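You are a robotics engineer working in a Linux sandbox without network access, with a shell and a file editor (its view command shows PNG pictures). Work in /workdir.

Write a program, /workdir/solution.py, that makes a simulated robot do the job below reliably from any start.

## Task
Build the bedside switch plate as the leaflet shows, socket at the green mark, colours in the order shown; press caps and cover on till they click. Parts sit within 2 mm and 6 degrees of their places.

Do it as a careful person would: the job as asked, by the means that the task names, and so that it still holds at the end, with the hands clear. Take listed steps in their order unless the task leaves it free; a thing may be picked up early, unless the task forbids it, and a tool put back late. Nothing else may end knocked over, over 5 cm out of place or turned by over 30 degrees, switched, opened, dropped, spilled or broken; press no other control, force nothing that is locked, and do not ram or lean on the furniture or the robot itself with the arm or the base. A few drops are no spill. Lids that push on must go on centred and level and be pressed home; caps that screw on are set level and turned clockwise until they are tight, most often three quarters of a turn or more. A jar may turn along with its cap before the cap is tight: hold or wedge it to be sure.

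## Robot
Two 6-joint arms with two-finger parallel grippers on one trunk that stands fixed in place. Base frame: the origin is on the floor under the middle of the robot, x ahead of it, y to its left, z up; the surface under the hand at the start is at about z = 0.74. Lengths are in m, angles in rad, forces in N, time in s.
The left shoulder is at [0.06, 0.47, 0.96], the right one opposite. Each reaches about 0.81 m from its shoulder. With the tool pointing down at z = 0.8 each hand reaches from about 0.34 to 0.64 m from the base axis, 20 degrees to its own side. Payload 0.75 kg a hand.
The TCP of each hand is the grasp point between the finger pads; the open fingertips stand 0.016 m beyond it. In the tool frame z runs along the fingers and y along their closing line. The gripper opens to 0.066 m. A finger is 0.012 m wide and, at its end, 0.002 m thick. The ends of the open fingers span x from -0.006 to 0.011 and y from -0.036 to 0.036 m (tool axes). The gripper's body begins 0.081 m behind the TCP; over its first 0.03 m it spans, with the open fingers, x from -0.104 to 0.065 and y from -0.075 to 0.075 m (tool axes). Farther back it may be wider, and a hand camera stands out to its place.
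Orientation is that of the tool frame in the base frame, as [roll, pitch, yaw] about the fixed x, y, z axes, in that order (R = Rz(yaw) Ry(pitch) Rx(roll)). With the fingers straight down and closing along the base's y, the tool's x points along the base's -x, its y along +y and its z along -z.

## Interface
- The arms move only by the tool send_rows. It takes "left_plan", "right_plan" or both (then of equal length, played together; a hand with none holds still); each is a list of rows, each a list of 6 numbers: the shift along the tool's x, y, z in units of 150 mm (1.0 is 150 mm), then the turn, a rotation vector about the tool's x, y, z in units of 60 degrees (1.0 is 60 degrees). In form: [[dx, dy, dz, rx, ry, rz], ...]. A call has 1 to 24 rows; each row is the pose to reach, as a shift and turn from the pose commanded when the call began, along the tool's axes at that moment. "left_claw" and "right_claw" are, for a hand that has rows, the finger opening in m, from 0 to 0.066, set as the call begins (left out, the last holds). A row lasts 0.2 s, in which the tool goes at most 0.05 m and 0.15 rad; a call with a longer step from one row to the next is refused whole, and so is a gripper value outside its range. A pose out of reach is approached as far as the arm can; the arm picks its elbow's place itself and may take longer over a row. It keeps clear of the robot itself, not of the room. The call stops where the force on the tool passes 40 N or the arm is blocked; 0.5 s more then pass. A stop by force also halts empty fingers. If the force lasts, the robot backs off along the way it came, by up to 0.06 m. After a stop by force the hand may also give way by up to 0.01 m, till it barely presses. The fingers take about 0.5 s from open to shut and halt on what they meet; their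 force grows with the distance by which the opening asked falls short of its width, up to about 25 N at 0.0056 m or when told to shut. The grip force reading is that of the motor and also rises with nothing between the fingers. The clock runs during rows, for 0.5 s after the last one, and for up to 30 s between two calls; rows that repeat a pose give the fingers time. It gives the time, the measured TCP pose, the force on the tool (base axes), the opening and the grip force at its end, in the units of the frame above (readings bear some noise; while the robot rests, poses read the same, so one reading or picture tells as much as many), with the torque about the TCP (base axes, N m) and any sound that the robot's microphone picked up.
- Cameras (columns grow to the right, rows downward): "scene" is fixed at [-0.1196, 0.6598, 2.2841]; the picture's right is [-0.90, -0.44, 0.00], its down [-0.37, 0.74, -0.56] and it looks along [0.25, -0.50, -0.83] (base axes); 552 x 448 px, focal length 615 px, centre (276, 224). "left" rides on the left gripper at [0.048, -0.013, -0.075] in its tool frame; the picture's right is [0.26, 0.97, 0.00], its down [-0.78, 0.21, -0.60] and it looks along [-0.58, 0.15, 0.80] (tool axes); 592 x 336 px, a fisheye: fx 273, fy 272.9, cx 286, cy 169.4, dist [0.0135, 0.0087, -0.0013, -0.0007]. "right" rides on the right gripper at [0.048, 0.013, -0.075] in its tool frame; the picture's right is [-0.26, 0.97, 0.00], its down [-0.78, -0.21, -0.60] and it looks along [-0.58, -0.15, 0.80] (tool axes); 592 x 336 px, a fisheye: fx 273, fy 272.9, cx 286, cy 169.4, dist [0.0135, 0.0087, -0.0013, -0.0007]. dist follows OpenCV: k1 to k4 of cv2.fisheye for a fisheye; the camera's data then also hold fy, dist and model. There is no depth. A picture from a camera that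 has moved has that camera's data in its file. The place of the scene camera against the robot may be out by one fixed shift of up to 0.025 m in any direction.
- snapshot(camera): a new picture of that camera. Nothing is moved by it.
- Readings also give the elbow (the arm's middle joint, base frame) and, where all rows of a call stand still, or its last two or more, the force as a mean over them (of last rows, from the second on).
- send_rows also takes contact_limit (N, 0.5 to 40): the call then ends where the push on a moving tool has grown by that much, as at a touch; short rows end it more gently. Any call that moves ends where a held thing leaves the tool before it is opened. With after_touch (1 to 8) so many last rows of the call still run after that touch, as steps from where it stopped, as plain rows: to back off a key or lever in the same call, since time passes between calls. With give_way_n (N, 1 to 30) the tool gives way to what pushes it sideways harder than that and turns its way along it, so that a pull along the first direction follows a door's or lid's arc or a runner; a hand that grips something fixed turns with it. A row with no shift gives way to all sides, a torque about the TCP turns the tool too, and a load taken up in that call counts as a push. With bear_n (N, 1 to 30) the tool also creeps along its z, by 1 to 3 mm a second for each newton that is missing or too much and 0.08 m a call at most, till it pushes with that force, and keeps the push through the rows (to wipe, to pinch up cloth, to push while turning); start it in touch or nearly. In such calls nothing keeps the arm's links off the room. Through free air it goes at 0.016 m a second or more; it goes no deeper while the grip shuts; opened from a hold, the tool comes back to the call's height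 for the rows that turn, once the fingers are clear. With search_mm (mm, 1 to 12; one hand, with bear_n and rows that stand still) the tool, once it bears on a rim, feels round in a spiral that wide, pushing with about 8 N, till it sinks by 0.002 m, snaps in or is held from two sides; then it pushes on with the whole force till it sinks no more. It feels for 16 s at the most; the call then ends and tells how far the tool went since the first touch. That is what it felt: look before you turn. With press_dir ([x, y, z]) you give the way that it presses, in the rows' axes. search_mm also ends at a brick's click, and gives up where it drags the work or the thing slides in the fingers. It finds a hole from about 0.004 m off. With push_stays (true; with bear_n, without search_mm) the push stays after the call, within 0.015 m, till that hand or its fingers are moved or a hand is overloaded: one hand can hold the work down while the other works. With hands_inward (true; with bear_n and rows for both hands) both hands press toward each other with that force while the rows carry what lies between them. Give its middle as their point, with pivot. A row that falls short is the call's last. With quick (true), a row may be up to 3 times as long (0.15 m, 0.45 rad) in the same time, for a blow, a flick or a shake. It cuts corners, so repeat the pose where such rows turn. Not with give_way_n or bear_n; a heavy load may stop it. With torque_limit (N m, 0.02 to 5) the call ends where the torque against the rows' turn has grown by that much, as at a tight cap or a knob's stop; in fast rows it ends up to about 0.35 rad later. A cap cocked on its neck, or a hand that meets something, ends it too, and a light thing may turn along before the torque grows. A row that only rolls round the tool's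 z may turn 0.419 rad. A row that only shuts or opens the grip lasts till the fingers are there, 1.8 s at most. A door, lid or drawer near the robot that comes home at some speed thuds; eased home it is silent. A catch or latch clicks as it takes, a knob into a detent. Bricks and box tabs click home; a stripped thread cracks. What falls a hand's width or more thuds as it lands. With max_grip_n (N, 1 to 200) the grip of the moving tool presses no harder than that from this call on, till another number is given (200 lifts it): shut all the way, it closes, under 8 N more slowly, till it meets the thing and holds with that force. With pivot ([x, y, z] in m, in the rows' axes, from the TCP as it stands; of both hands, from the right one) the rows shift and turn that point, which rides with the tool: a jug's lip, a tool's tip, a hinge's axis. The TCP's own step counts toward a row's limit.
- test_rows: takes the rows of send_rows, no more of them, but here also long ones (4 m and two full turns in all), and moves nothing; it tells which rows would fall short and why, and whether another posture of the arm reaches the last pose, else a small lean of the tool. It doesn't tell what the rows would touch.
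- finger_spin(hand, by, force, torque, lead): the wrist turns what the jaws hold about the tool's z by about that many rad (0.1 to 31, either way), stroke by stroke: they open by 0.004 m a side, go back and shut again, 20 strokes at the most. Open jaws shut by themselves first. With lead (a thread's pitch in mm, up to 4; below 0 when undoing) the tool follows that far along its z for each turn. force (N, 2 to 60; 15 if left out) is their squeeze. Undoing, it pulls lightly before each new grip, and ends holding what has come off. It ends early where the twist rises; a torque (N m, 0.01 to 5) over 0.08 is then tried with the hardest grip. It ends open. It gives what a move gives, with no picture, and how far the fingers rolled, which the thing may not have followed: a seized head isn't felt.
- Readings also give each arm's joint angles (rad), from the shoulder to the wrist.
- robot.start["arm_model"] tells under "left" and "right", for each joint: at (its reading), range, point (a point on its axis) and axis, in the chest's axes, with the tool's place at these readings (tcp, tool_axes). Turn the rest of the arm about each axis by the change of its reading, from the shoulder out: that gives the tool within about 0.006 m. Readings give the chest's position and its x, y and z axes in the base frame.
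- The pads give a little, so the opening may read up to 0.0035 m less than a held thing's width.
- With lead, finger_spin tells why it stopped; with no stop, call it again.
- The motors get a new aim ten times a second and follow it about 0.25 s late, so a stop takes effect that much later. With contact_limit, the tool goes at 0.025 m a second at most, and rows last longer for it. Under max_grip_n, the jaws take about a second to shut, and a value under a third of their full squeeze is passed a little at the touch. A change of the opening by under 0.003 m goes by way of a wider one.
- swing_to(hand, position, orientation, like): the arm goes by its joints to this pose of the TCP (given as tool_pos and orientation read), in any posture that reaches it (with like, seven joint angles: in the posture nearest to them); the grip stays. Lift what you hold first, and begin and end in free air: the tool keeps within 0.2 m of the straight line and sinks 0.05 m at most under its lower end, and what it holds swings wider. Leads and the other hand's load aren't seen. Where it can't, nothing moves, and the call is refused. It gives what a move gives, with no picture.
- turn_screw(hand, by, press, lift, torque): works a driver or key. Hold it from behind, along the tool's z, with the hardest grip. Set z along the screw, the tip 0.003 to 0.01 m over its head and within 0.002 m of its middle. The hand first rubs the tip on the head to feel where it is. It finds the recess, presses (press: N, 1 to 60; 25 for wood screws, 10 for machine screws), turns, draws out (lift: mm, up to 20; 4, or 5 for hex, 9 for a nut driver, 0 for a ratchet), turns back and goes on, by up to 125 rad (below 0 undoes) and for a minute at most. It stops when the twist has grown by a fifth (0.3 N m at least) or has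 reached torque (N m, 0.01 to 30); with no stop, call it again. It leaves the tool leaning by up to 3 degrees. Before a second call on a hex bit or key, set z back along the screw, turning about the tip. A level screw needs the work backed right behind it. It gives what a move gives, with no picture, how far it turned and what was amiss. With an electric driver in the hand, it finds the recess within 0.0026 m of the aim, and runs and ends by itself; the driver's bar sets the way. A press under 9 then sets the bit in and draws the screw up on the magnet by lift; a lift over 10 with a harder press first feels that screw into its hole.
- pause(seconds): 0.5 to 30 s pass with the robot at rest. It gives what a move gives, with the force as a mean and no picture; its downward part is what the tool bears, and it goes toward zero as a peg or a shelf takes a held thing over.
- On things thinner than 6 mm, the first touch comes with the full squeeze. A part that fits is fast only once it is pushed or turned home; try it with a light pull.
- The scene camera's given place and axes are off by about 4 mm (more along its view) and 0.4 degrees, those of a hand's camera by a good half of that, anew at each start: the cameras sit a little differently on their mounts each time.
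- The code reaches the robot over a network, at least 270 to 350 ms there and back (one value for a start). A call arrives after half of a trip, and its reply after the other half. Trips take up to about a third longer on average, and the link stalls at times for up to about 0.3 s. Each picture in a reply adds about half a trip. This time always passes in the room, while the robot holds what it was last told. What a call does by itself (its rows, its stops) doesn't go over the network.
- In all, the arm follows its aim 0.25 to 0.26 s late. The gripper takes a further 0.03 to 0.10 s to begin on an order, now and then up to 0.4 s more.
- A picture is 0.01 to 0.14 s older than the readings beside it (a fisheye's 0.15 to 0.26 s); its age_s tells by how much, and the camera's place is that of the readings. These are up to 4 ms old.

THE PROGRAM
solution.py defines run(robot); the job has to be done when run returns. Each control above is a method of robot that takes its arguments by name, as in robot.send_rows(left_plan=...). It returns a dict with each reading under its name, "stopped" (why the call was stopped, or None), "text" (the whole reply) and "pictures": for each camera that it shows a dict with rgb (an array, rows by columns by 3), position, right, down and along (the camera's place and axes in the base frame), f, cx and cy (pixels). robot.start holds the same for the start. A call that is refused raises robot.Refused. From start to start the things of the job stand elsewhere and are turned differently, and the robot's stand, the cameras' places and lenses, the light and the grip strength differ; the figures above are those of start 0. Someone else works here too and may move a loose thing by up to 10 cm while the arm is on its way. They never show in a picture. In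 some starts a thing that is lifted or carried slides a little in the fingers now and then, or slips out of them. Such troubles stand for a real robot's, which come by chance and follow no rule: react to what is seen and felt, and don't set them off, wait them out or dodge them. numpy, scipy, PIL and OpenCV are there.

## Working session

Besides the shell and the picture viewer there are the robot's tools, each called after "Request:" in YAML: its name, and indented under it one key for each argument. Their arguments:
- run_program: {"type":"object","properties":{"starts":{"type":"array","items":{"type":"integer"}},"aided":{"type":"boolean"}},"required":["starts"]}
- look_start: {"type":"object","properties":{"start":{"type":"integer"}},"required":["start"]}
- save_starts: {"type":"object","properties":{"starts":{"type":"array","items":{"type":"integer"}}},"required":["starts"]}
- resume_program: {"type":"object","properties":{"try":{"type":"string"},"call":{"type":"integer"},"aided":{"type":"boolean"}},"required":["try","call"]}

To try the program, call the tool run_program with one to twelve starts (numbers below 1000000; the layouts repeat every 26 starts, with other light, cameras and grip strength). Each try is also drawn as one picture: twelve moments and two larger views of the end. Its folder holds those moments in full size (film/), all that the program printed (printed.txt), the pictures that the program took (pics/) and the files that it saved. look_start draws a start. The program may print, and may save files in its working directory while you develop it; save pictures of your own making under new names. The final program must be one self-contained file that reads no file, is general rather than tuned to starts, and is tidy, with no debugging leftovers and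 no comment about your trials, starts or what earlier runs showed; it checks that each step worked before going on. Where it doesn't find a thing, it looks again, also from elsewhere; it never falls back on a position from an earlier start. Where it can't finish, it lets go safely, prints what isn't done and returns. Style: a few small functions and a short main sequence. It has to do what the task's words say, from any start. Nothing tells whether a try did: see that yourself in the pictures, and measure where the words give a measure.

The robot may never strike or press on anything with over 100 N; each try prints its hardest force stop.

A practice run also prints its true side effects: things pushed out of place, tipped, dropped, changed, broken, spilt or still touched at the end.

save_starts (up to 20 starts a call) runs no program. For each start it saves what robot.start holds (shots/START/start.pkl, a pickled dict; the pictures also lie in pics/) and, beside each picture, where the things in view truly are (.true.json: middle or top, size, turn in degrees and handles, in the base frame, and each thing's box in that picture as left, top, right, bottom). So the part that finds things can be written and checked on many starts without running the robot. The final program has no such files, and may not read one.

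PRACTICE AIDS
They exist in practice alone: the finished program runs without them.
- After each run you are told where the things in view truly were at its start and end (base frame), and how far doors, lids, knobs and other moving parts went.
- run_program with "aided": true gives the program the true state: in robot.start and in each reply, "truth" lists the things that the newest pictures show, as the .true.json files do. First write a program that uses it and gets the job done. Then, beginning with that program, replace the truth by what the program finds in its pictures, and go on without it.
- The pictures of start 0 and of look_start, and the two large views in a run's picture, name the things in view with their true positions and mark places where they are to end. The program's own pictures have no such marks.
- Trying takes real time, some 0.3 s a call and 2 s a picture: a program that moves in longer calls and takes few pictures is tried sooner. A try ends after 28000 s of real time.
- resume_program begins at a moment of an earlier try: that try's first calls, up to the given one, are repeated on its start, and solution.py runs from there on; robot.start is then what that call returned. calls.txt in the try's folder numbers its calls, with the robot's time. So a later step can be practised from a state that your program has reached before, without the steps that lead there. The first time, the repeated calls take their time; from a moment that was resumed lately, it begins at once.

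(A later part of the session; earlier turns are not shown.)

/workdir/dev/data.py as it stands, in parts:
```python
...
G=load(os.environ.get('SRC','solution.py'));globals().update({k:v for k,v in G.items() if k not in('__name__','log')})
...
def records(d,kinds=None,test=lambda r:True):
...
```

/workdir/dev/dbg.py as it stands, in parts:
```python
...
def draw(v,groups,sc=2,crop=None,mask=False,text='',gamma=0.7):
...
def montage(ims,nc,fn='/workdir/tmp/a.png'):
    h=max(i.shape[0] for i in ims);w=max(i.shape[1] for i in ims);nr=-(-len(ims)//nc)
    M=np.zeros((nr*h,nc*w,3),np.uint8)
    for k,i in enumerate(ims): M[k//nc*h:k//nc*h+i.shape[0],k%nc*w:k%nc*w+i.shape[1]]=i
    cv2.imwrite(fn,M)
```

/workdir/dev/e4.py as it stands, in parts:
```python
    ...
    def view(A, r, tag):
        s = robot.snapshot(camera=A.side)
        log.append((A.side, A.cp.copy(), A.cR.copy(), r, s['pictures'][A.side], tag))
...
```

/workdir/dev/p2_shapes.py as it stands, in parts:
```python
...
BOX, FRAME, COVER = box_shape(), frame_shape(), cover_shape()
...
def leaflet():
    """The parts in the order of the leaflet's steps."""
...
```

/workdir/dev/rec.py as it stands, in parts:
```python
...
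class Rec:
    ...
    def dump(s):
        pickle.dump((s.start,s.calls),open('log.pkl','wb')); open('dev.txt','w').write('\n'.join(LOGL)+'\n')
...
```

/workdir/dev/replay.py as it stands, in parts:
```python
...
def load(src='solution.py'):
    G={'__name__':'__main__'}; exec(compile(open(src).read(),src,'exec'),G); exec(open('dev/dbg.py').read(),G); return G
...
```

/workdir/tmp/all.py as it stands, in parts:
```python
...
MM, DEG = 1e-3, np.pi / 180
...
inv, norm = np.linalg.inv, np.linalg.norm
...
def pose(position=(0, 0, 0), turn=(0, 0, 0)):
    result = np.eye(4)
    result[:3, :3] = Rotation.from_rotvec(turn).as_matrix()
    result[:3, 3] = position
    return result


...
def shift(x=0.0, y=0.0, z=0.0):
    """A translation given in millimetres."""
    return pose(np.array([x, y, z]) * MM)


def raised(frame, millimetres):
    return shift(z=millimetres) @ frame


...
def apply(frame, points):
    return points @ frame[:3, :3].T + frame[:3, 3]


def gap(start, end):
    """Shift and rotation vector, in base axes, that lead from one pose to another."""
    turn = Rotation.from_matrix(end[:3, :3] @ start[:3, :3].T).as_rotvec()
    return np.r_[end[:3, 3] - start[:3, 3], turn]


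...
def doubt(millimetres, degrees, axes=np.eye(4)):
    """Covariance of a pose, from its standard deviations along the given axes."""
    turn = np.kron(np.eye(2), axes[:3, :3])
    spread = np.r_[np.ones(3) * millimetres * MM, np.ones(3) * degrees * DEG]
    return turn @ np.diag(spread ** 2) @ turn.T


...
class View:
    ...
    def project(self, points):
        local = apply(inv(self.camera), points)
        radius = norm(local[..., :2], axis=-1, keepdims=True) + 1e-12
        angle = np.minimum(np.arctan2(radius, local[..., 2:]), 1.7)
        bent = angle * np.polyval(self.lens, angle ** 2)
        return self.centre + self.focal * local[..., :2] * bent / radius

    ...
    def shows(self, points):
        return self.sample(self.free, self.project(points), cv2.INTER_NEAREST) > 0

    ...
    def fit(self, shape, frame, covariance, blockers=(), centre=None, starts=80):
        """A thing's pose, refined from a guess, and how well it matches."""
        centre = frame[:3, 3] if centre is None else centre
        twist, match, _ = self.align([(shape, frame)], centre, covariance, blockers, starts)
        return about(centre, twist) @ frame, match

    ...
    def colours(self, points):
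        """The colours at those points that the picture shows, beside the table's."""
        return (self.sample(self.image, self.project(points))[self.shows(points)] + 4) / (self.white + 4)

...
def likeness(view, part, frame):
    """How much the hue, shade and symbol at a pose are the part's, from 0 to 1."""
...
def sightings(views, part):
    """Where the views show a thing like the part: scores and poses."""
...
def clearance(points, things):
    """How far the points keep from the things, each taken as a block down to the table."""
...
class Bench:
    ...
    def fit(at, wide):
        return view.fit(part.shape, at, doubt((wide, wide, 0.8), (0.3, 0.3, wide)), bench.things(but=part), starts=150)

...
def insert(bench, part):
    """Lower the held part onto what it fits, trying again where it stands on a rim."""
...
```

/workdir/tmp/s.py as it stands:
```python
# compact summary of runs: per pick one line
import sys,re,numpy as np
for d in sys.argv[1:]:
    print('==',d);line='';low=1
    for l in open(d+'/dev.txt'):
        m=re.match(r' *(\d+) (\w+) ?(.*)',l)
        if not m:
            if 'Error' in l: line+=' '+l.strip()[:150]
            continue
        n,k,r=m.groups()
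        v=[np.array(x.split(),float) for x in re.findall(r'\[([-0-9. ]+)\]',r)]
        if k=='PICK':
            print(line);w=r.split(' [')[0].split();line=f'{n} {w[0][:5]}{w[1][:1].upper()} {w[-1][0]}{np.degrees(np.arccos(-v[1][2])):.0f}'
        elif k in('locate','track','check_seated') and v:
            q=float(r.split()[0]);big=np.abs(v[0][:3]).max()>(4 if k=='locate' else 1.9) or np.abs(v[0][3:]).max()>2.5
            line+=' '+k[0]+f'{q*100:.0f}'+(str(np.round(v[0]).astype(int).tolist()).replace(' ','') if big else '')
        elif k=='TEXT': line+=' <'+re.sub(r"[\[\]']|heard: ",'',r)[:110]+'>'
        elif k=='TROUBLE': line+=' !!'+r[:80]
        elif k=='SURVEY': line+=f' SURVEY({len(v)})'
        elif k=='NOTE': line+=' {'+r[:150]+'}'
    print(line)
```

Request:
run_program:
  starts: [36,37,38,39,40,41,42,43,44,45]
  aided: true

```text
start 36: the program ran to its end; ended at 865 s after 463 calls; force stops 0; side effects: none; picture: runs/014_start36/film.png
truly, at the start (base frame, m): grid frame middle [0.306, -0.079, 0.754], turned -80.0 degrees; wide socket module middle [0.524, 0.079, 0.757], turned -96.0 degrees; pilot lamp module middle [0.456, 0.057, 0.757], turned -101.0 degrees; switch module middle [0.443, 0.008, 0.757], turned -78.0 degrees; switch module middle [0.37, 0.075, 0.757], turned -111.0 degrees; switch module middle [0.303, 0.071, 0.757], turned -94.0 degrees; switch module middle [0.419, 0.193, 0.757], turned -92.0 degrees; switch module middle [0.61, 0.043, 0.757], turned -120.0 degrees; socket face middle [0.5, -0.458, 0.746], turned -98.0 degrees; orange lens middle [0.427, -0.433, 0.746], turned -83.0 degrees; red rocker middle [0.413, -0.496, 0.746], turned -119.0 degrees; black rocker middle [0.504, -0.368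, 0.746], turned -98.0 degrees; white rocker middle [0.323, -0.505, 0.746], turned -90.0 degrees; blue rocker middle [0.597, -0.567, 0.746], turned -84.0 degrees; black rocker middle [0.406, -0.39, 0.746], turned -89.0 degrees; cover plate middle [0.302, -0.339, 0.757], turned -87.0 degrees
truly, at the end (base frame, m): grid frame middle [0.486, -0.19, 0.794], turned -90.0 degrees; pilot lamp module middle [0.486, -0.268, 0.79], turned -90.0 degrees; socket face middle [0.486, -0.123, 0.805], turned -90.0 degrees; orange lens middle [0.486, -0.268, 0.805], turned -90.0 degrees; red rocker middle [0.486, -0.156, 0.805], turned -90.0 degrees; black rocker middle [0.486, -0.246, 0.805], turned -90.0 degrees; white rocker middle [0.486, -0.201, 0.805], turned -90.0 degrees; blue rocker middle [0.486, -0.224, 0.805], turned -90.0 degrees; black rocker middle [0.486, -0.179, 0.805], turned -90.0 degrees; cover plate middle [0.485, -0.19, 0.802], turned -90.0 degrees; blue dispenser pump head middle [0.405, 0.32, 0.896], slid to -0.0 (shut 0.0, open 0.011); blue dispenser pump middle [0.405, 0.325, 0.811], turned -90.0 degrees; brass thumb nut middle [0.295, 0.32, 0.747], turned 90.0 degrees; frame rest middle [0.302, -0.339, 0.746], turned -87.0 degrees; black dispenser pump head middle [0.475, 0.32, 0.896], slid to -0.0 (shut 0.0, open 0.011); brass thumb nut middle [0.295, 0.39, 0.747], turned 90.0 degrees
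truly, parts that move: blue dispenser pump head slides from 0 (shut) to 11 (open) mm: -0 at the start, -0 to -0 on the way, -0 at the end; black dispenser pump head slides from 0 (shut) to 11 (open) mm: -0 at the start, -0 to -0 on the way, -0 at the end

start 37: the program ran to its end; ended at 838 s after 469 calls; force stops 0; side effects: none; picture: runs/014_start37/film.png
truly, at the start (base frame, m): grid frame middle [0.313, -0.082, 0.754], turned -81.0 degrees; wide socket module middle [0.579, 0.041, 0.757], turned -84.0 degrees; pilot lamp module middle [0.501, -0.018, 0.757], turned -83.0 degrees; switch module middle [0.43, -0.005, 0.757], turned -88.0 degrees; switch module middle [0.485, 0.065, 0.757], turned -75.0 degrees; switch module middle [0.444, 0.156, 0.757], turned -72.0 degrees; switch module middle [0.366, 0.14, 0.757], turned -114.0 degrees; switch module middle [0.641, 0.119, 0.757], turned -57.0 degrees; socket face middle [0.58, -0.495, 0.746], turned -110.0 degrees; orange lens middle [0.486, -0.449, 0.746], turned -53.0 degrees; red rocker middle [0.402, -0.532, 0.746], turned -86.0 degrees; black rocker middle [0.529, -0.388, 0.746], turned -61.0 degrees; white rocker middle [0.262, -0.512, 0.746], turned -86.0 degrees; blue rocker middle [0.492, -0.537, 0.746], turned -103.0 degrees; black rocker middle [0.417, -0.398, 0.746], turned -122.0 degrees; cover plate middle [0.322, -0.353, 0.757], turned -90.0 degrees
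truly, at the end (base frame, m): grid frame middle [0.485, -0.19, 0.794], turned -90.0 degrees; pilot lamp module middle [0.485, -0.267, 0.79], turned -90.0 degrees; switch module middle [0.485, -0.201, 0.79], turned -90.0 degrees; switch module middle [0.484, -0.245, 0.79], turned -90.0 degrees; switch module middle [0.485, -0.179, 0.79], turned -90.0 degrees; switch module middle [0.485, -0.223, 0.79], turned -90.0 degrees; switch module middle [0.485, -0.156, 0.79], turned -90.0 degrees; socket face middle [0.485, -0.123, 0.805], turned -90.0 degrees; orange lens middle [0.485, -0.267, 0.805], turned -90.0 degrees; red rocker middle [0.485, -0.156, 0.805], turned -90.0 degrees; black rocker middle [0.484, -0.245, 0.805], turned -90.0 degrees; white rocker middle [0.485, -0.201, 0.805], turned -90.0 degrees; blue rocker middle [0.485, -0.223, 0.805], turned -90.0 degrees; black rocker middle [0.485, -0.179, 0.805], turned -90.0 degrees; cover plate middle [0.485, -0.19, 0.802], turned -90.0 degrees; blue dispenser pump head middle [0.405, 0.32, 0.896], slid to -0.0 (shut 0.0, open 0.011)
truly, parts that move: blue dispenser pump head slides from 0 (shut) to 11 (open) mm: -0 at the start, -0 to -0 on the way, -0 at the end

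start 38: the program ran to its end; ended at 1014 s after 554 calls; force stops 0; side effects: none; picture: runs/014_start38/film.png
truly, at the start (base frame, m): grid frame middle [0.357, -0.061, 0.754], turned -78.0 degrees; wide socket module middle [0.552, 0.085, 0.757], turned -76.0 degrees; pilot lamp module middle [0.573, -0.004, 0.757], turned -105.0 degrees; switch module middle [0.474, 0.016, 0.757], turned -99.0 degrees; switch module middle [0.475, 0.077, 0.757], turned -106.0 degrees; switch module middle [0.49, 0.176, 0.757], turned -107.0 degrees; switch module middle [0.317, 0.135, 0.757], turned -62.0 degrees; switch module middle [0.556, 0.164, 0.757], turned -109.0 degrees; socket face middle [0.658, -0.367, 0.746], turned -102.0 degrees; orange lens middle [0.524, -0.464, 0.746], turned -87.0 degrees; red rocker middle [0.434, -0.54, 0.746], turned -98.0 degrees; black rocker middle [0.549, -0.423, 0.746], turned -87.0 degrees; white rocker middle [0.313, -0.494, 0.746], turned -57.0 degrees; blue rocker middle [0.621, -0.469, 0.746], turned -107.0 degrees; black rocker middle [0.477, -0.392, 0.746], turned -112.0 degrees; cover plate middle [0.368, -0.322, 0.757], turned -92.0 degrees
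truly, at the end (base frame, m): grid frame middle [0.535, -0.19, 0.794], turned -90.0 degrees; pilot lamp module middle [0.535, -0.267, 0.79], turned -90.0 degrees; switch module middle [0.535, -0.222, 0.79], turned -90.0 degrees; switch module middle [0.535, -0.245, 0.79], turned -90.0 degrees; socket face middle [0.535, -0.123, 0.805], turned -91.0 degrees; orange lens middle [0.535, -0.267, 0.805], turned -90.0 degrees; red rocker middle [0.535, -0.156, 0.805], turned -91.0 degrees; black rocker middle [0.535, -0.245, 0.805], turned -90.0 degrees; white rocker middle [0.535, -0.2, 0.805], turned -90.0 degrees; blue rocker middle [0.535, -0.222, 0.805], turned -90.0 degrees; black rocker middle [0.535, -0.178, 0.805], turned -90.0 degrees; cover plate middle [0.535, -0.19, 0.802], turned -90.0 degrees; blue dispenser pump head middle [0.455, 0.32, 0.896], slid to -0.0 (shut 0.0, open 0.011); blue dispenser pump middle [0.455, 0.325, 0.811], turned -90.0 degrees; brass thumb nut middle [0.345, 0.32, 0.747], turned 90.0 degrees; frame rest middle [0.368, -0.322, 0.746], turned -92.0 degrees
truly, parts that move: blue dispenser pump head slides from 0 (shut) to 11 (open) mm: -0 at the start, -0 to -0 on the way, -0 at the end

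start 39: the program ran to its end; ended at 1069 s after 553 calls; force stops 0; side effects: none; picture: runs/014_start39/film.png
truly, at the start (base frame, m): grid frame middle [0.289, -0.032, 0.754], turned -93.0 degrees; wide socket module middle [0.536, 0.097, 0.757], turned -106.0 degrees; pilot lamp module middle [0.53, 0.011, 0.757], turned -80.0 degrees; switch module middle [0.445, -0.004, 0.757], turned -112.0 degrees; switch module middle [0.431, 0.059, 0.757], turned -103.0 degrees; switch module middle [0.387, 0.171, 0.757], turned -68.0 degrees; switch module middle [0.319, 0.139, 0.757], turned -101.0 degrees; switch module middle [0.461, 0.208, 0.757], turned -76.0 degrees; socket face middle [0.505, -0.469, 0.746], turned -92.0 degrees; orange lens middle [0.411, -0.456, 0.746], turned -73.0 degrees; red rocker middle [0.439, -0.539, 0.746], turned -100.0 degrees; black rocker middle [0.51, -0.385, 0.746], turned -124.0 degrees; white rocker middle [0.318, -0.5, 0.746], turned -63.0 degrees; blue rocker middle [0.461, -0.582, 0.746], turned -98.0 degrees; black rocker middle [0.416, -0.393, 0.746], turned -88.0 degrees; cover plate middle [0.306, -0.323, 0.757], turned -89.0 degrees
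truly, at the end (base frame, m): grid frame middle [0.485, -0.19, 0.794], turned -90.0 degrees; wide socket module middle [0.486, -0.123, 0.79], turned -90.0 degrees; pilot lamp module middle [0.486, -0.267, 0.79], turned -90.0 degrees; switch module middle [0.486, -0.178, 0.79], turned -90.0 degrees; switch module middle [0.486, -0.2, 0.79], turned -90.0 degrees; switch module middle [0.486, -0.245, 0.79], turned -90.0 degrees; switch module middle [0.486, -0.156, 0.79], turned -90.0 degrees; switch module middle [0.486, -0.222, 0.79], turned -90.0 degrees; socket face middle [0.486, -0.123, 0.805], turned -90.0 degrees; orange lens middle [0.486, -0.267, 0.805], turned -90.0 degrees; red rocker middle [0.486, -0.156, 0.805], turned -90.0 degrees; black rocker middle [0.486, -0.245, 0.805], turned -90.0 degrees; white rocker middle [0.486, -0.2, 0.805], turned -90.0 degrees; blue rocker middle [0.486, -0.222, 0.805], turned -90.0 degrees; black rocker middle [0.486, -0.178, 0.805], turned -90.0 degrees; cover plate middle [0.485, -0.19, 0.802], turned -90.0 degrees
truly, parts that move: blue dispenser pump head slides from 0 (shut) to 11 (open) mm: -0 at the start, -0 to -0 on the way, -0 at the end; black dispenser pump head slides from 0 (shut) to 11 (open) mm: -0 at the start, -0 to -0 on the way, -0 at the end

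start 40: the program ran to its end; ended at 959 s after 503 calls; force stops 1, the hardest at 40 N; side effects: none; picture: runs/014_start40/film.png
truly, at the start (base frame, m): grid frame middle [0.308, -0.034, 0.754], turned -101.0 degrees; wide socket module middle [0.627, 0.075, 0.757], turned -91.0 degrees; pilot lamp module middle [0.596, -0.016, 0.757], turned -76.0 degrees; switch module middle [0.514, 0.061, 0.757], turned -95.0 degrees; switch module middle [0.434, -0.008, 0.757], turned -99.0 degrees; switch module middle [0.413, 0.117, 0.757], turned -70.0 degrees; switch module middle [0.324, 0.151, 0.757], turned -125.0 degrees; switch module middle [0.415, 0.179, 0.757], turned -48.0 degrees; socket face middle [0.517, -0.477, 0.746], turned -89.0 degrees; orange lens middle [0.412, -0.432, 0.746], turned -85.0 degrees; red rocker middle [0.432, -0.514, 0.746], turned -78.0 degrees; black rocker middle [0.492, -0.364, 0.746], turned -79.0 degrees; white rocker middle [0.299, -0.477, 0.746], turned -116.0 degrees; blue rocker middle [0.602, -0.556, 0.746], turned -75.0 degrees; black rocker middle [0.418, -0.369, 0.746], turned -78.0 degrees; cover plate middle [0.304, -0.314, 0.757], turned -94.0 degrees
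truly, at the end (base frame, m): grid frame middle [0.485, -0.19, 0.794], turned -90.0 degrees; pilot lamp module middle [0.485, -0.268, 0.79], turned -90.0 degrees; switch module middle [0.485, -0.246, 0.79], turned -90.0 degrees; switch module middle [0.485, -0.18, 0.79], turned -90.0 degrees; switch module middle [0.486, -0.202, 0.79], turned -90.0 degrees; switch module middle [0.486, -0.157, 0.79], turned -90.0 degrees; switch module middle [0.486, -0.223, 0.79], turned -90.0 degrees; socket face middle [0.486, -0.123, 0.805], turned -90.0 degrees; orange lens middle [0.485, -0.268, 0.805], turned -90.0 degrees; red rocker middle [0.486, -0.157, 0.805], turned -90.0 degrees; black rocker middle [0.485, -0.18, 0.805], turned -90.0 degrees; white rocker middle [0.486, -0.202, 0.805], turned -90.0 degrees; blue rocker middle [0.486, -0.223, 0.805], turned -90.0 degrees; black rocker middle [0.485, -0.246, 0.805], turned -90.0 degrees; cover plate middle [0.485, -0.19, 0.802], turned -90.0 degrees; blue dispenser pump head middle [0.405, 0.32, 0.896], slid to -0.0 (shut 0.0, open 0.011)
truly, parts that move: blue dispenser pump head slides from 0 (shut) to 11 (open) mm: -0 at the start, -0 to -0 on the way, -0 at the end

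start 41: the program ran to its end; ended at 591 s after 255 calls; force stops 0; side effects: none; picture: runs/014_start41/film.png
truly, at the start (base frame, m): grid frame middle [0.293, -0.068, 0.754], turned -96.0 degrees; wide socket module middle [0.599, 0.109, 0.757], turned -99.0 degrees; pilot lamp module middle [0.532, -0.003, 0.757], turned -93.0 degrees; switch module middle [0.439, -0.019, 0.757], turned -101.0 degrees; switch module middle [0.385, 0.074, 0.757], turned -84.0 degrees; switch module middle [0.426, 0.141, 0.757], turned -72.0 degrees; switch module middle [0.404, 0.193, 0.757], turned -92.0 degrees; switch module middle [0.511, 0.126, 0.757], turned -98.0 degrees; socket face middle [0.612, -0.49, 0.746], turned -94.0 degrees; orange lens middle [0.533, -0.47, 0.746], turned -83.0 degrees; red rocker middle [0.417, -0.525, 0.746], turned -81.0 degrees; black rocker middle [0.541, -0.387, 0.746], turned -82.0 degrees; white rocker middle [0.425, -0.464, 0.746], turned -70.0 degrees; blue rocker middle [0.531, -0.521, 0.746], turned -108.0 degrees; black rocker middle [0.433, -0.384, 0.746], turned -72.0 degrees; cover plate middle [0.318, -0.348, 0.757], turned -93.0 degrees
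truly, at the end (base frame, m): grid frame middle [0.486, -0.19, 0.794], turned -90.0 degrees; wide socket module middle [0.485, -0.123, 0.79], turned -90.0 degrees; pilot lamp module middle [0.532, -0.003, 0.757], turned -93.0 degrees; switch module middle [0.486, -0.157, 0.79], turned -90.0 degrees; switch module middle [0.385, 0.074, 0.757], turned -84.0 degrees; switch module middle [0.485, -0.224, 0.79], turned -90.0 degrees; switch module middle [0.486, -0.201, 0.79], turned -90.0 degrees; switch module middle [0.486, -0.179, 0.79], turned -90.0 degrees; socket face middle [0.612, -0.49, 0.746], turned -94.0 degrees; orange lens middle [0.533, -0.47, 0.746], turned -83.0 degrees; red rocker middle [0.417, -0.525, 0.746], turned -81.0 degrees; black rocker middle [0.541, -0.387, 0.746], turned -82.0 degrees; white rocker middle [0.425, -0.464, 0.746], turned -70.0 degrees; blue rocker middle [0.531, -0.521, 0.746], turned -108.0 degrees; black rocker middle [0.433, -0.384, 0.746], turned -72.0 degrees; cover plate middle [0.318, -0.348, 0.757], turned -93.0 degrees
Not fitted: switch module, lamp module, socket face, red rocker, black rocker, white rocker, blue rocker, black rocker, orange lens, cover plate (no hand reaches it).

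start 42: the program ran to its end; ended at 1002 s after 558 calls; force stops 0; side effects: none; picture: runs/014_start42/film.png
truly, at the start (base frame, m): grid frame middle [0.316, -0.081, 0.754], turned -87.0 degrees; wide socket module middle [0.53, 0.074, 0.757], turned -105.0 degrees; pilot lamp module middle [0.54, -0.013, 0.757], turned -102.0 degrees; switch module middle [0.446, -0.021, 0.757], turned -99.0 degrees; switch module middle [0.431, 0.023, 0.757], turned -82.0 degrees; switch module middle [0.416, 0.169, 0.757], turned -75.0 degrees; switch module middle [0.3, 0.139, 0.757], turned -66.0 degrees; switch module middle [0.503, 0.158, 0.757], turned -69.0 degrees; socket face middle [0.499, -0.448, 0.746], turned -80.0 degrees; orange lens middle [0.435, -0.436, 0.746], turned -77.0 degrees; red rocker middle [0.416, -0.49, 0.746], turned -63.0 degrees; black rocker middle [0.498, -0.368, 0.746], turned -87.0 degrees; white rocker middle [0.331, -0.504, 0.746], turned -79.0 degrees; blue rocker middle [0.497, -0.589, 0.746], turned -92.0 degrees; black rocker middle [0.417, -0.386, 0.746], turned -74.0 degrees; cover plate middle [0.313, -0.335, 0.757], turned -89.0 degrees
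truly, at the end (base frame, m): grid frame middle [0.485, -0.19, 0.794], turned -90.0 degrees; socket face middle [0.486, -0.123, 0.805], turned -90.0 degrees; orange lens middle [0.485, -0.267, 0.805], turned -90.0 degrees; red rocker middle [0.485, -0.156, 0.805], turned -90.0 degrees; black rocker middle [0.485, -0.245, 0.805], turned -90.0 degrees; white rocker middle [0.485, -0.201, 0.805], turned -90.0 degrees; blue rocker middle [0.485, -0.222, 0.805], turned -90.0 degrees; black rocker middle [0.485, -0.178, 0.805], turned -90.0 degrees; cover plate middle [0.485, -0.19, 0.802], turned -90.0 degrees; blue dispenser pump head middle [0.405, 0.32, 0.896], slid to -0.0 (shut 0.0, open 0.011); blue dispenser pump middle [0.405, 0.325, 0.811], turned -90.0 degrees; brass thumb nut middle [0.295, 0.32, 0.747], turned 90.0 degrees; frame rest middle [0.313, -0.335, 0.746], turned -89.0 degrees; black dispenser pump head middle [0.475, 0.32, 0.896], slid to -0.0 (shut 0.0, open 0.011); brass thumb nut middle [0.295, 0.39, 0.747], turned 90.0 degrees; black dispenser pump middle [0.475, 0.325, 0.811], turned -90.0 degrees
truly, parts that move: blue dispenser pump head slides from 0 (shut) to 11 (open) mm: -0 at the start, -0 to -0 on the way, -0 at the end; black dispenser pump head slides from 0 (shut) to 11 (open) mm: -0 at the start, -0 to -0 on the way, -0 at the end; green dispenser pump head slides from 0 (shut) to 11 (open) mm: -0 at the start, -0 to -0 on the way, -0 at the end

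start 43: the program ran to its end; ended at 981 s after 547 calls; force stops 0; side effects: none; picture: runs/014_start43/film.png
truly, at the start (base frame, m): grid frame middle [0.298, -0.062, 0.754], turned -91.0 degrees; wide socket module middle [0.581, 0.106, 0.757], turned -65.0 degrees; pilot lamp module middle [0.507, 0.004, 0.757], turned -115.0 degrees; switch module middle [0.398, -0.026, 0.757], turned -67.0 degrees; switch module middle [0.491, 0.115, 0.757], turned -106.0 degrees; switch module middle [0.437, 0.058, 0.757], turned -120.0 degrees; switch module middle [0.413, 0.159, 0.757], turned -108.0 degrees; switch module middle [0.477, 0.162, 0.757], turned -82.0 degrees; socket face middle [0.54, -0.465, 0.746], turned -73.0 degrees; orange lens middle [0.422, -0.439, 0.746], turned -69.0 degrees; red rocker middle [0.468, -0.491, 0.746], turned -112.0 degrees; black rocker middle [0.542, -0.4, 0.746], turned -76.0 degrees; white rocker middle [0.294, -0.479, 0.746], turned -92.0 degrees; blue rocker middle [0.376, -0.519, 0.746], turned -84.0 degrees; black rocker middle [0.48, -0.356, 0.746], turned -91.0 degrees; cover plate middle [0.307, -0.326, 0.757], turned -84.0 degrees
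truly, at the end (base frame, m): grid frame middle [0.485, -0.19, 0.794], turned -90.0 degrees; wide socket module middle [0.485, -0.123, 0.79], turned -90.0 degrees; pilot lamp module middle [0.485, -0.267, 0.79], turned -90.0 degrees; switch module middle [0.485, -0.156, 0.79], turned -90.0 degrees; switch module middle [0.485, -0.178, 0.79], turned -90.0 degrees; switch module middle [0.485, -0.2, 0.79], turned -90.0 degrees; switch module middle [0.485, -0.222, 0.79], turned -90.0 degrees; switch module middle [0.485, -0.244, 0.79], turned -90.0 degrees; socket face middle [0.485, -0.123, 0.805], turned -90.0 degrees; orange lens middle [0.485, -0.267, 0.805], turned -90.0 degrees; red rocker middle [0.485, -0.156, 0.805], turned -90.0 degrees; black rocker middle [0.485, -0.244, 0.805], turned -90.0 degrees; white rocker middle [0.485, -0.2, 0.805], turned -90.0 degrees; blue rocker middle [0.485, -0.222, 0.805], turned -90.0 degrees; black rocker middle [0.485, -0.178, 0.805], turned -90.0 degrees; cover plate middle [0.485, -0.19, 0.802], turned -90.0 degrees

start 44: the program ran to its end; ended at 989 s after 561 calls; force stops 0; side effects: none; picture: runs/014_start44/film.png
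truly, at the start (base frame, m): grid frame middle [0.296, -0.056, 0.754], turned -89.0 degrees; wide socket module middle [0.573, 0.055, 0.757], turned -90.0 degrees; pilot lamp module middle [0.466, -0.004, 0.757], turned -73.0 degrees; switch module middle [0.397, -0.014, 0.757], turned -97.0 degrees; switch module middle [0.481, 0.07, 0.757], turned -93.0 degrees; switch module middle [0.434, 0.116, 0.757], turned -85.0 degrees; switch module middle [0.317, 0.123, 0.757], turned -66.0 degrees; switch module middle [0.544, 0.194, 0.757], turned -101.0 degrees; socket face middle [0.526, -0.481, 0.746], turned -67.0 degrees; orange lens middle [0.455, -0.445, 0.746], turned -76.0 degrees; red rocker middle [0.423, -0.56, 0.746], turned -85.0 degrees; black rocker middle [0.5, -0.395, 0.746], turned -103.0 degrees; white rocker middle [0.426, -0.506, 0.746], turned -61.0 degrees; blue rocker middle [0.561, -0.548, 0.746], turned -85.0 degrees; black rocker middle [0.421, -0.392, 0.746], turned -70.0 degrees; cover plate middle [0.305, -0.319, 0.757], turned -96.0 degrees
truly, at the end (base frame, m): grid frame middle [0.485, -0.19, 0.794], turned -90.0 degrees; pilot lamp module middle [0.486, -0.267, 0.79], turned -90.0 degrees; switch module middle [0.486, -0.156, 0.79], turned -90.0 degrees; switch module middle [0.486, -0.2, 0.79], turned -90.0 degrees; switch module middle [0.486, -0.222, 0.79], turned -90.0 degrees; switch module middle [0.486, -0.245, 0.79], turned -90.0 degrees; switch module middle [0.486, -0.178, 0.79], turned -90.0 degrees; socket face middle [0.486, -0.123, 0.805], turned -90.0 degrees; orange lens middle [0.486, -0.267, 0.805], turned -90.0 degrees; red rocker middle [0.486, -0.156, 0.805], turned -90.0 degrees; black rocker middle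 [0.486, -0.245, 0.805], turned -90.0 degrees; white rocker middle [0.486, -0.2, 0.805], turned -90.0 degrees; blue rocker middle [0.486, -0.222, 0.805], turned -90.0 degrees; black rocker middle [0.486, -0.178, 0.805], turned -90.0 degrees; cover plate middle [0.485, -0.19, 0.802], turned -90.0 degrees; blue dispenser pump middle [0.405, 0.325, 0.811], turned -90.0 degrees

start 45: the program ran to its end; ended at 619 s after 260 calls; force stops 0; side effects: none; picture: runs/014_start45/film.png
truly, at the start (base frame, m): grid frame middle [0.306, -0.066, 0.754], turned -81.0 degrees; wide socket module middle [0.526, 0.083, 0.757], turned -78.0 degrees; pilot lamp module middle [0.536, -0.011, 0.757], turned -100.0 degrees; switch module middle [0.446, -0.002, 0.757], turned -100.0 degrees; switch module middle [0.451, 0.059, 0.757], turned -87.0 degrees; switch module middle [0.446, 0.175, 0.757], turned -106.0 degrees; switch module middle [0.329, 0.139, 0.757], turned -105.0 degrees; switch module middle [0.646, 0.132, 0.757], turned -119.0 degrees; socket face middle [0.56, -0.47, 0.746], turned -98.0 degrees; orange lens middle [0.487, -0.461, 0.746], turned -50.0 degrees; red rocker middle [0.399, -0.548, 0.746], turned -67.0 degrees; black rocker middle [0.511, -0.397, 0.746], turned -75.0 degrees; white rocker middle [0.343, -0.494, 0.746], turned -74.0 degrees; blue rocker middle [0.529, -0.558, 0.746], turned -91.0 degrees; black rocker middle [0.441, -0.36, 0.746], turned -104.0 degrees; cover plate middle [0.317, -0.339, 0.757], turned -94.0 degrees
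truly, at the end (base frame, m): grid frame middle [0.485, -0.19, 0.794], turned -90.0 degrees; wide socket module middle [0.484, -0.123, 0.79], turned -91.0 degrees; pilot lamp module middle [0.536, -0.011, 0.757], turned -100.0 degrees; switch module middle [0.484, -0.2, 0.79], turned -90.0 degrees; switch module middle [0.451, 0.059, 0.757], turned -87.0 degrees; switch module middle [0.485, -0.223, 0.79], turned -90.0 degrees; switch module middle [0.484, -0.178, 0.79], turned -90.0 degrees; switch module middle [0.484, -0.156, 0.79], turned -90.0 degrees; socket face middle [0.56, -0.47, 0.746], turned -98.0 degrees; orange lens middle [0.487, -0.461, 0.746], turned -50.0 degrees; red rocker middle [0.399, -0.548, 0.746], turned -67.0 degrees; black rocker middle [0.511, -0.397, 0.746], turned -75.0 degrees; white rocker middle [0.343, -0.494, 0.746], turned -74.0 degrees; blue rocker middle [0.529, -0.558, 0.746], turned -91.0 degrees; black rocker middle [0.441, -0.36, 0.746], turned -104.0 degrees; cover plate middle [0.317, -0.339, 0.757], turned -94.0 degrees
truly, parts that move: blue dispenser pump head slides from 0 (shut) to 11 (open) mm: -0 at the start, -0 to -0 on the way, -0 at the end
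Not fitted: switch module, lamp module, socket face, red rocker, black rocker, white rocker, blue rocker, black rocker, orange lens, cover plate (no hand reaches it).
```

```bash
cd /workdir; for s in 36 37 38 39 40 41 42 43 44 45; do echo "== $s"; grep -E 'TROUBLE|TEXT|NOTE' runs/014_start$s/dev.txt | grep -v "\['heard: snap'\]" | grep -v 'NOTE recover' | cut -c1-170 | uniq -f1 | head -14| tr '\n' ';'; echo; done; grep -h 'SIGHT switch' runs/014_start4[15]/dev.txt
```

```text
== 36
 461 NOTE p cov 1;
== 37
 467 NOTE p cov 1;
== 38
 148 TROUBLE it does not sit in its place; 299 TROUBLE the fingers did not close on it; 552 NOTE p cov 1;
== 39
 363 TEXT ['heard: pop']; 368 NOTE p soc 0; 371 NOTE p red 1; 457 TEXT ['heard: pop']; 462 NOTE p soc 0; 466 NOTE p red 0; 470 NOTE p bla 0; 474 NOTE p whi 0; 478 NOTE p blu 0; 481 NOTE p bla 1; 516 TEXT ['heard: pop']; 520 NOTE p cov 1; 524 NOTE p soc 0; 528 NOTE p red 0;
== 40
 393 TEXT ['stops so far: 1, the hardest at 40 N', 'stopped in row 6 (right hand): the force on the tool passed its limit at 40 N (the readings are from after the stop); ; 393 TROUBLE the right arm stopped: stopped in row 6 (right hand): the force on the tool passed its limit at 40 N (the readings are from after the stop); the commanded po; 394 TEXT ['stops so far: 1, the hardest at 40 N']; 412 TEXT ['heard: snap', 'stops so far: 1, the hardest at 40 N']; 413 TEXT ['stops so far: 1, the hardest at 40 N']; 440 TEXT ['heard: snap', 'stops so far: 1, the hardest at 40 N']; 441 TEXT ['stops so far: 1, the hardest at 40 N']; 468 TEXT ['heard: snap', 'stops so far: 1, the hardest at 40 N']; 469 TEXT ['stops so far: 1, the hardest at 40 N']; 500 TEXT ['heard: snap', 'stops so far: 1, the hardest at 40 N']; 501 TEXT ['stops so far: 1, the hardest at 40 N']; 501 NOTE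 p cov 1; 502 TEXT ['stops so far: 1, the hardest at 40 N'];
== 41
 235 TROUBLE no hand reaches it;
== 42
 345 TROUBLE it did not click; 556 NOTE p cov 1;
== 43
 109 TROUBLE it is not where it was seen; 545 NOTE p cov 1;
== 44
 413 TROUBLE it is not where it was seen; 442 TROUBLE the fingers did not close on it; 449 TROUBLE out of the right arm's reach; 556 NOTE p cov 0; 559 NOTE p cov 1;
== 45
 127 TROUBLE it is not where it was seen; 240 TROUBLE no hand reaches it;
  34 SIGHT switch module 59[437 -4 -102] 54[510 140 -99] 53[404 209 -92] 49[425 156 -73] 46[660 -8 -19] 46[661 23 -20] 45[384 89 -85] 44[650 -5 -20] 42[427 -2 -100] 42[295 -72 -7] 41[633 -8 -20] 40[670 -14 -26] 40[653 -39 -107] 40[293 -92 -6]
  34 SIGHT switch module 71[620 156 -114] 65[303 139 -101] 61[430 6 -95] 58[416 183 -102] 56[654 -20 -15] 52[628 -18 -13] 52[662 10 -14] 51[431 67 -81] 47[311 -132 -85] 47[420 7 -96] 43[419 -63 -175] 42[616 25 -12] 41[635 13 -13] 41[609 -9 -12]
```

```bash
cd /workdir; cat > tmp/a7.py <<'EOF'
import sys;sys.path.insert(0,'dev')
from data import *
ims=[]
for s,L in ((41,[(660,-8,-19),(384,89,-85),(295,-72,-7)]),(45,[(654,-20,-15),(431,67,-81),(311,-132,-85)])):
    R=list(records(f'runs/014_start{s}',['survey'],lambda r:r.side=='left' and r.call<40));p=R[0].parts[2]
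    for x,y,a in L:
        f=pose((x*MM,y*MM,.74),(0,0,a*DEG));pts=apply(f,p.shape.points)
        V=sorted([r.view for r in R if r.view.shows(pts).mean()>.75],key=lambda v:norm(gap(v.camera,f)[:3]))[:3]
        for v in V+V[-1:]*(3-len(V)):
            g,m=v.fit(p.shape,f,doubt((1.3,1.3,.7),(.3,.3,1)),starts=30);u=np.array([592,336])-v.project(pts).mean(0);u=np.clip(u,45,[547,291])
            ims.append(draw(v,[([(p.shape,g)],[])],1.49,(u[0]-45,u[1]-45,u[0]+45,u[1]+45),text='%.2f %.2f'%(m,likeness(v,p,g)),gamma=1))
montage(ims,9)
EOF
python3 tmp/a7.py
```

```text
(no output)
```

View /workdir/tmp/a.png

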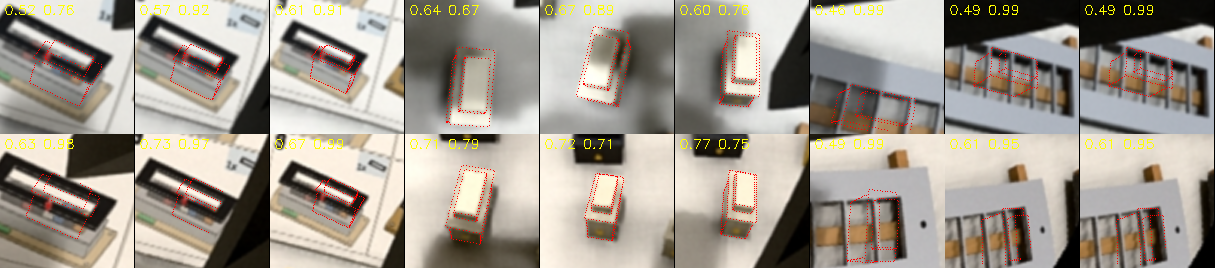

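```bash
cd /workdir; cat > tmp/a8.py <<'EOF'
import sys;sys.path.insert(0,'dev')
from data import *
G['REC']=NS(calls=[])
for s in sys.argv[1:]:
  out=[]
  R=list(records(f'runs/014_start{s}',['survey'],lambda r:r.call<60));T=[x for r in R for x in r.all]
  for p in {p.name:p for p in leaflet()}.values():
    views=[r.view for r in R if (r.side=='right')==p.clicks]
    for sc,f in sightings(views,p):
        near=[(n,a) for n,a in T if norm(gap(a,f)[:2])<(.012 if n==p.name else 0)]
        good=any(abs(gap(a,f)[5])<10*DEG for n,a in near)
        over=any(clearance(apply(raised(f,4),p.shape.points*(.7,.7,0)),[([q for q in leaflet() if q.name==n][0].shape,a)])<=0 for n,a in {(n,round(a[0,3],2),round(a[1,3],2)):(n,a) for n,a in T}.values()) or clearance(apply(raised(f,4),p.shape.points*(.7,.7,0)),[(BOX,R[0].box)])<=0
        pts=apply(f,p.shape.points)
        V=sorted([v for v in views if v.shows(pts).mean()>(.5 if p.plate else .75)],key=lambda v:norm(gap(v.camera,f)[:3]))[:6]
        F=[]
        for v in V:
            g,m=v.fit(p.shape,f,doubt((1.3,1.3,.7),(.3,.3,1)),starts=30)
            mid=np.array([0,0,p.shape.height/2]);ins=v.colours(apply(g,mid+.8*(p.shape.points-mid)))
            F.append(dict(m=m,l=likeness(v,p,g),ins=ins,d=norm(gap(v.camera,f)[:3]),
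               off=[v.fit(p.shape,g@shift(x,y),doubt((1.3,1.3,.7),(.3,.3,1)),starts=10)[1] for x,y in ((0,22),(0,-22),(22,0),(-22,0))]))
        out.append(dict(name=p.name,sc=sc,good=good,over=over,f=f,F=F,s=s))
  pickle.dump(out,open(f'tmp/ft_{s}.pkl','wb'))
EOF
time (seq 36 45|xargs -P2 -n5 python3 tmp/a8.py)
cat > tmp/a9.py <<'EOF'
import pickle,glob,numpy as np
A=[a for f in glob.glob('tmp/ft_*.pkl') for a in pickle.load(open(f,'rb'))]
def P(v,q=(0,50,100)): return '/'.join('%d'%x for x in np.percentile(v,q)*100) if len(v) else '-'
def feat(a,fn,n=3): return np.mean([fn(f) for f in a['F'][:n]])
for n in sorted({a['name'] for a in A}):
  for lab,S in (('T',[a for a in A if a['name']==n and a['good']]),('F',[a for a in A if a['name']==n and not a['over']])):
    if S: print(n[:8],lab,len(S),'sc',P([a['sc'] for a in S]),'m',P([feat(a,lambda f:f['m']) for a in S]),'m6',P([feat(a,lambda f:f['m']*f['l'],6) for a in S]),'off',P([feat(a,lambda f:np.mean(f['off'])) for a in S]),
      *['q%d %s'%(q,P([feat(a,lambda f:np.percentile(f['ins'].max(1),q)) for a in S])) for q in (5,75)])
EOF
python3 tmp/a9.py
```

```text
black ro T 28 sc 36/67/82 m 53/76/88 m6 36/72/87 off 31/38/43 q5 6/12/17 q75 12/22/63
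black ro F 4 sc 38/40/44 m 42/54/57 m6 20/45/46 off 36/47/48 q5 8/13/16 q75 59/63/69
blue roc T 15 sc 48/75/82 m 52/81/88 m6 48/79/85 off 36/40/48 q5 25/32/52 q75 62/75/89
cover pl T 14 sc 37/74/81 m 64/86/90 m6 40/80/87 off 55/62/65 q5 8/11/15 q75 55/63/71
cover pl F 14 sc 36/40/48 m 43/51/67 m6 23/39/66 off 42/46/55 q5 7/8/12 q75 76/86/101
grid fra T 11 sc 73/79/85 m 77/85/90 m6 77/84/90 off 56/60/63 q5 13/22/30 q75 66/71/76
grid fra F 18 sc 36/60/83 m 38/65/89 m6 38/65/88 off 35/57/63 q5 10/20/50 q75 62/71/100
lamp mod T 12 sc 46/71/79 m 50/77/84 m6 53/78/84 off 30/33/39 q5 33/39/50 q75 75/91/102
orange l T 18 sc 46/76/85 m 49/79/90 m6 55/82/90 off 32/41/47 q5 49/76/90 q75 102/108/119
orange l F 3 sc 36/42/42 m 46/53/53 m6 32/33/41 off 43/46/46 q5 6/10/10 q75 45/74/75
red rock T 24 sc 36/65/72 m 38/70/77 m6 38/68/80 off 31/35/39 q5 30/44/65 q75 70/77/91
socket f T 10 sc 54/68/73 m 58/75/80 m6 58/71/76 off 31/33/36 q5 5/8/12 q75 12/16/22
socket f F 40 sc 36/40/55 m 38/45/59 m6 25/43/59 off 30/41/52 q5 5/8/10 q75 8/40/66
socket m T 14 sc 47/71/80 m 50/77/86 m6 51/78/82 off 29/34/42 q5 4/5/7 q75 17/25/27
socket m F 19 sc 36/40/46 m 42/49/56 m6 26/40/47 off 34/43/50 q5 6/9/17 q75 18/53/86
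switch m T 58 sc 38/59/71 m 45/72/83 m6 41/62/76 off 24/32/41 q5 25/34/47 q75 69/90/107
switch m F 77 sc 36/41/56 m 36/53/65 m6 30/43/57 off 28/46/57 q5 6/31/66 q75 34/73/99
white ro T 13 sc 62/71/80 m 73/82/86 m6 67/81/84 off 40/42/52 q5 44/52/75 q75 92/106/118
white ro F 29 sc 36/40/50 m 38/47/57 m6 24/42/54 off 29/38/52 q5 16/33/64 q75 42/97/109
real	6m33.532s
user	12m54.587s
sys	0m0.273s
```

```bash
cd /workdir; cat > tmp/a9.py <<'EOF'
import pickle,glob,numpy as np
A=[a for f in glob.glob('tmp/ft_*.pkl') for a in pickle.load(open(f,'rb'))]
best=lambda a: not any(b is not a and b['s']==a['s'] and b['name']==a['name'] and b['sc']>a['sc'] and np.linalg.norm(b['f'][:2,3]-a['f'][:2,3])<.025 for b in A)
T=[a for a in A if a['good'] and best(a)];F=[a for a in A if not a['over'] and not any(t['s']==a['s'] and np.linalg.norm(t['f'][:2,3]-a['f'][:2,3])<(.1 if 'gri' in a['name'] else .02) for t in T)]
def P(v,q): return '/'.join('%d'%x for x in np.percentile(v,q)*100) if len(v) else '-'
def L(a,f): return f['l']**(.3 if 'switch' in a['name'] else 1)
def sc(a,n,w,k): 
    G=a['F'][:n];return (sum(f['m']*L(a,f) for f in G)/max(1.8,len(G)+.2))-w*np.mean([f['off'] for f in a['F'][:k]])
for n in sorted({a['name'] for a in A}):
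    print(n[:9],sum(a['name']==n for a in T),*['  '+P([sc(a,*c) for a in T if a['name']==n],(0,10,50))+' v '+P([sc(a,*c) for a in F if a['name']==n],(90,100)) for c in ((3,0,1),(4,0,1),(4,.7,1),(4,.7,2),(4,1,2),(4,1,4))])
for a in sorted(F,key=lambda a:-sc(a,4,.7,2))[:8]: print(a['s'],a['name'],np.round(a['f'][:2,3],3),'%.2f'%sc(a,4,.7,2),len(a['F']))
EOF
python3 tmp/a9.py
```

```text
black roc 19   51/59/69 v 44/44   50/61/68 v 43/43   20/32/42 v 10/11   23/35/43 v 10/10   11/24/31 v -3/-3   6/25/33 v -3/-3
blue rock 10   67/69/78 v -   67/70/78 v -   36/42/49 v -   39/41/50 v -   27/29/38 v -   27/31/37 v -
cover pla 10   38/65/79 v 47/49   38/66/80 v 48/50   -4/22/36 v 14/17   -4/23/35 v 12/18   -22/5/16 v -1/4   -22/4/16 v -2/2
grid fram 10   72/73/79 v 41/41   72/73/79 v 40/41   32/33/36 v 13/14   32/34/37 v 13/13   15/16/19 v 1/2   15/16/19 v 1/2
lamp modu 10   67/69/73 v -   68/70/74 v -   45/45/48 v -   46/46/49 v -   36/36/38 v -   34/36/40 v -
orange le 10   67/68/76 v 43/43   70/71/79 v 39/39   40/43/47 v 11/13   41/46/50 v 10/10   28/34/36 v -2/-1   26/31/37 v -4/-3
red rocke 10   65/65/67 v -   65/65/69 v -   35/37/46 v -   38/39/43 v -   26/28/32 v -   28/30/34 v -
socket fa 9   54/54/68 v 47/55   54/54/69 v 47/56   32/34/43 v 18/20   31/32/44 v 18/20   21/22/34 v 7/9   22/23/34 v 6/9
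socket mo 10   62/65/72 v 45/46   64/69/74 v 42/43   44/45/49 v 12/14   44/45/49 v 13/14   34/35/38 v 1/4   32/33/38 v 0/4
switch mo 50   54/60/65 v 53/58   53/60/66 v 52/57   29/37/42 v 18/22   31/39/42 v 18/20   22/29/32 v 4/9   25/31/34 v 4/9
white roc 10   68/69/76 v 47/50   70/70/76 v 46/50   36/37/44 v 19/20   40/40/43 v 19/21   24/26/30 v 9/11   28/29/31 v 7/11
41 white rocker [ 0.601 -0.342] 0.22 6
43 socket face [ 0.69  -0.377] 0.21 4
40 socket face [ 0.148 -0.65 ] 0.20 2
37 white rocker [ 0.588 -0.425] 0.20 6
42 switch module [ 0.645 -0.081] 0.20 4
36 switch module [ 0.629 -0.089] 0.20 3
41 white rocker [ 0.596 -0.342] 0.20 6
38 switch module [0.667 0.12 ] 0.20 6
```

```bash
cd /workdir; cat >> tmp/a9.py <<'EOF'
print('---')
for a in T:
    if sc(a,4,0,2)<.6: print(a['s'],a['name'],np.round(a['f'][:2,3],3),[('%.2f %.2f %.2f'%(f['m'],f['l'],np.percentile(f['ins'].max(1),25))) for f in a['F'][:4]])
for s in range(36,46): print(s,[sum(a['s']==str(s) and a['name']==n for a in T) for n in ('black rocker','socket face')],end='')
EOF
python3 tmp/a9.py | sed -n '/---/,$p'; echo; python3 tmp/s.py runs/014_start{38,39,40,42,43,44} | grep -E '==|!!|pop' | sed 's/<stops so far[^>]*>//g' | cut -c1-330
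```

```text
---
44 socket face [ 0.508 -0.477] ['0.67 0.99 0.10', '0.66 0.98 0.08', '0.59 0.99 0.09', '0.58 0.99 0.08']
36 black rocker [ 0.395 -0.387] ['0.77 0.74 0.17', '0.76 0.75 0.28', '0.87 0.58 0.17', '0.90 0.54 0.15']
36 cover plate [ 0.293 -0.331] ['0.88 0.78 0.26', '0.88 0.45 0.17', '0.84 0.17 0.25', '0.86 0.45 0.18']
41 switch module [0.384 0.089] ['0.64 0.67 0.61', '0.66 0.89 0.53', '0.59 0.76 0.62', '0.55 0.65 0.77']
41 switch module [0.404 0.209] ['0.67 0.99 0.35', '0.62 0.75 0.70', '0.73 0.79 0.66', '0.64 0.80 0.69']
41 switch module [0.425 0.156] ['0.73 0.95 0.39', '0.72 0.60 0.81', '0.64 0.70 0.85', '0.64 0.76 0.72']
39 socket face [ 0.501 -0.478] ['0.71 0.87 0.14', '0.68 0.86 0.10', '0.65 0.85 0.12', '0.63 0.90 0.10']
39 black rocker [ 0.507 -0.394] ['0.66 0.86 0.14', '0.91 0.92 0.18', '0.61 0.88 0.13', '0.61 0.81 0.13']
38 switch module [0.308 0.146] ['0.60 0.98 0.49', '0.70 0.88 0.73', '0.65 0.90 0.65']
42 socket face [ 0.5   -0.439] ['0.61 0.99 0.20', '0.58 1.00 0.06', '0.57 1.00 0.11', '0.54 1.00 0.09']
36 [1, 0]37 [2, 1]38 [2, 1]39 [2, 1]40 [2, 1]41 [2, 1]42 [2, 1]43 [2, 1]44 [2, 1]45 [2, 1]
== runs/014_start38
123 switcM r4 l73 l76 t75 t80 t79 t79 t79 t79 !!it does not sit in its place c83[0,1,7,0,2,-1] {recover}
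293 switcM l30 l70 l72 !!the fingers did not close on it {recover}
302 switcM l30 l70[8,4,0,0,0,0] l72 !!the fingers did not close on it {recover}
== runs/014_start39
336 redR r0 l65 l65 t56 t58 t61 t53 t63 t59 t60[0,0,1,0,3,0] t60 <snap> <pop> {p soc 0} <snap> {p red 1}
430 blackR r0 l76 l76 t73[-2,0,1,0,1,0] t79 t74 t79 t72 t75 t72[0,0,1,0,4,0] t75 <snap> <pop> {p soc 0} {p red 0} {p bla 0} {p whi 0} {p blu 0} <snap> {p bla 1}
499 coverP r0 l87 l81 t82 t82 t80 t81 <pop> <snap> {p cov 1} {p soc 0} {p red 0} {p bla 0} <snap> {p whi 1} {p blu 0} {p bla 0} {p ora 0} {p cov 0}
== runs/014_start40
388 blueR r8 l73 l78  !!the right arm stopped: stopped in row 6 (right hand): the force on the tool pass {recover}   
== runs/014_start42
327 redR r0 l63 l57 t58 t59 t60 t55 !!it did not click {recover} t57
443 blueR r24 l80 l79 t82 t73 t71 t73 !!it did not click {recover} t79
== runs/014_start43
104 sockeM r0 l66 !!it is not where it was seen l13 {recover} SURVEY(15)
== runs/014_start44
409 blueR r4 l65 !!it is not where it was seen l24 {recover} SURVEY(4)
436 blueR r10 l72 l78 !!the fingers did not close on it {recover}
445 blueR r24 l87[-10,4,2,0,0,-1] l87 !!out of the right arm's reach {recover}
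```

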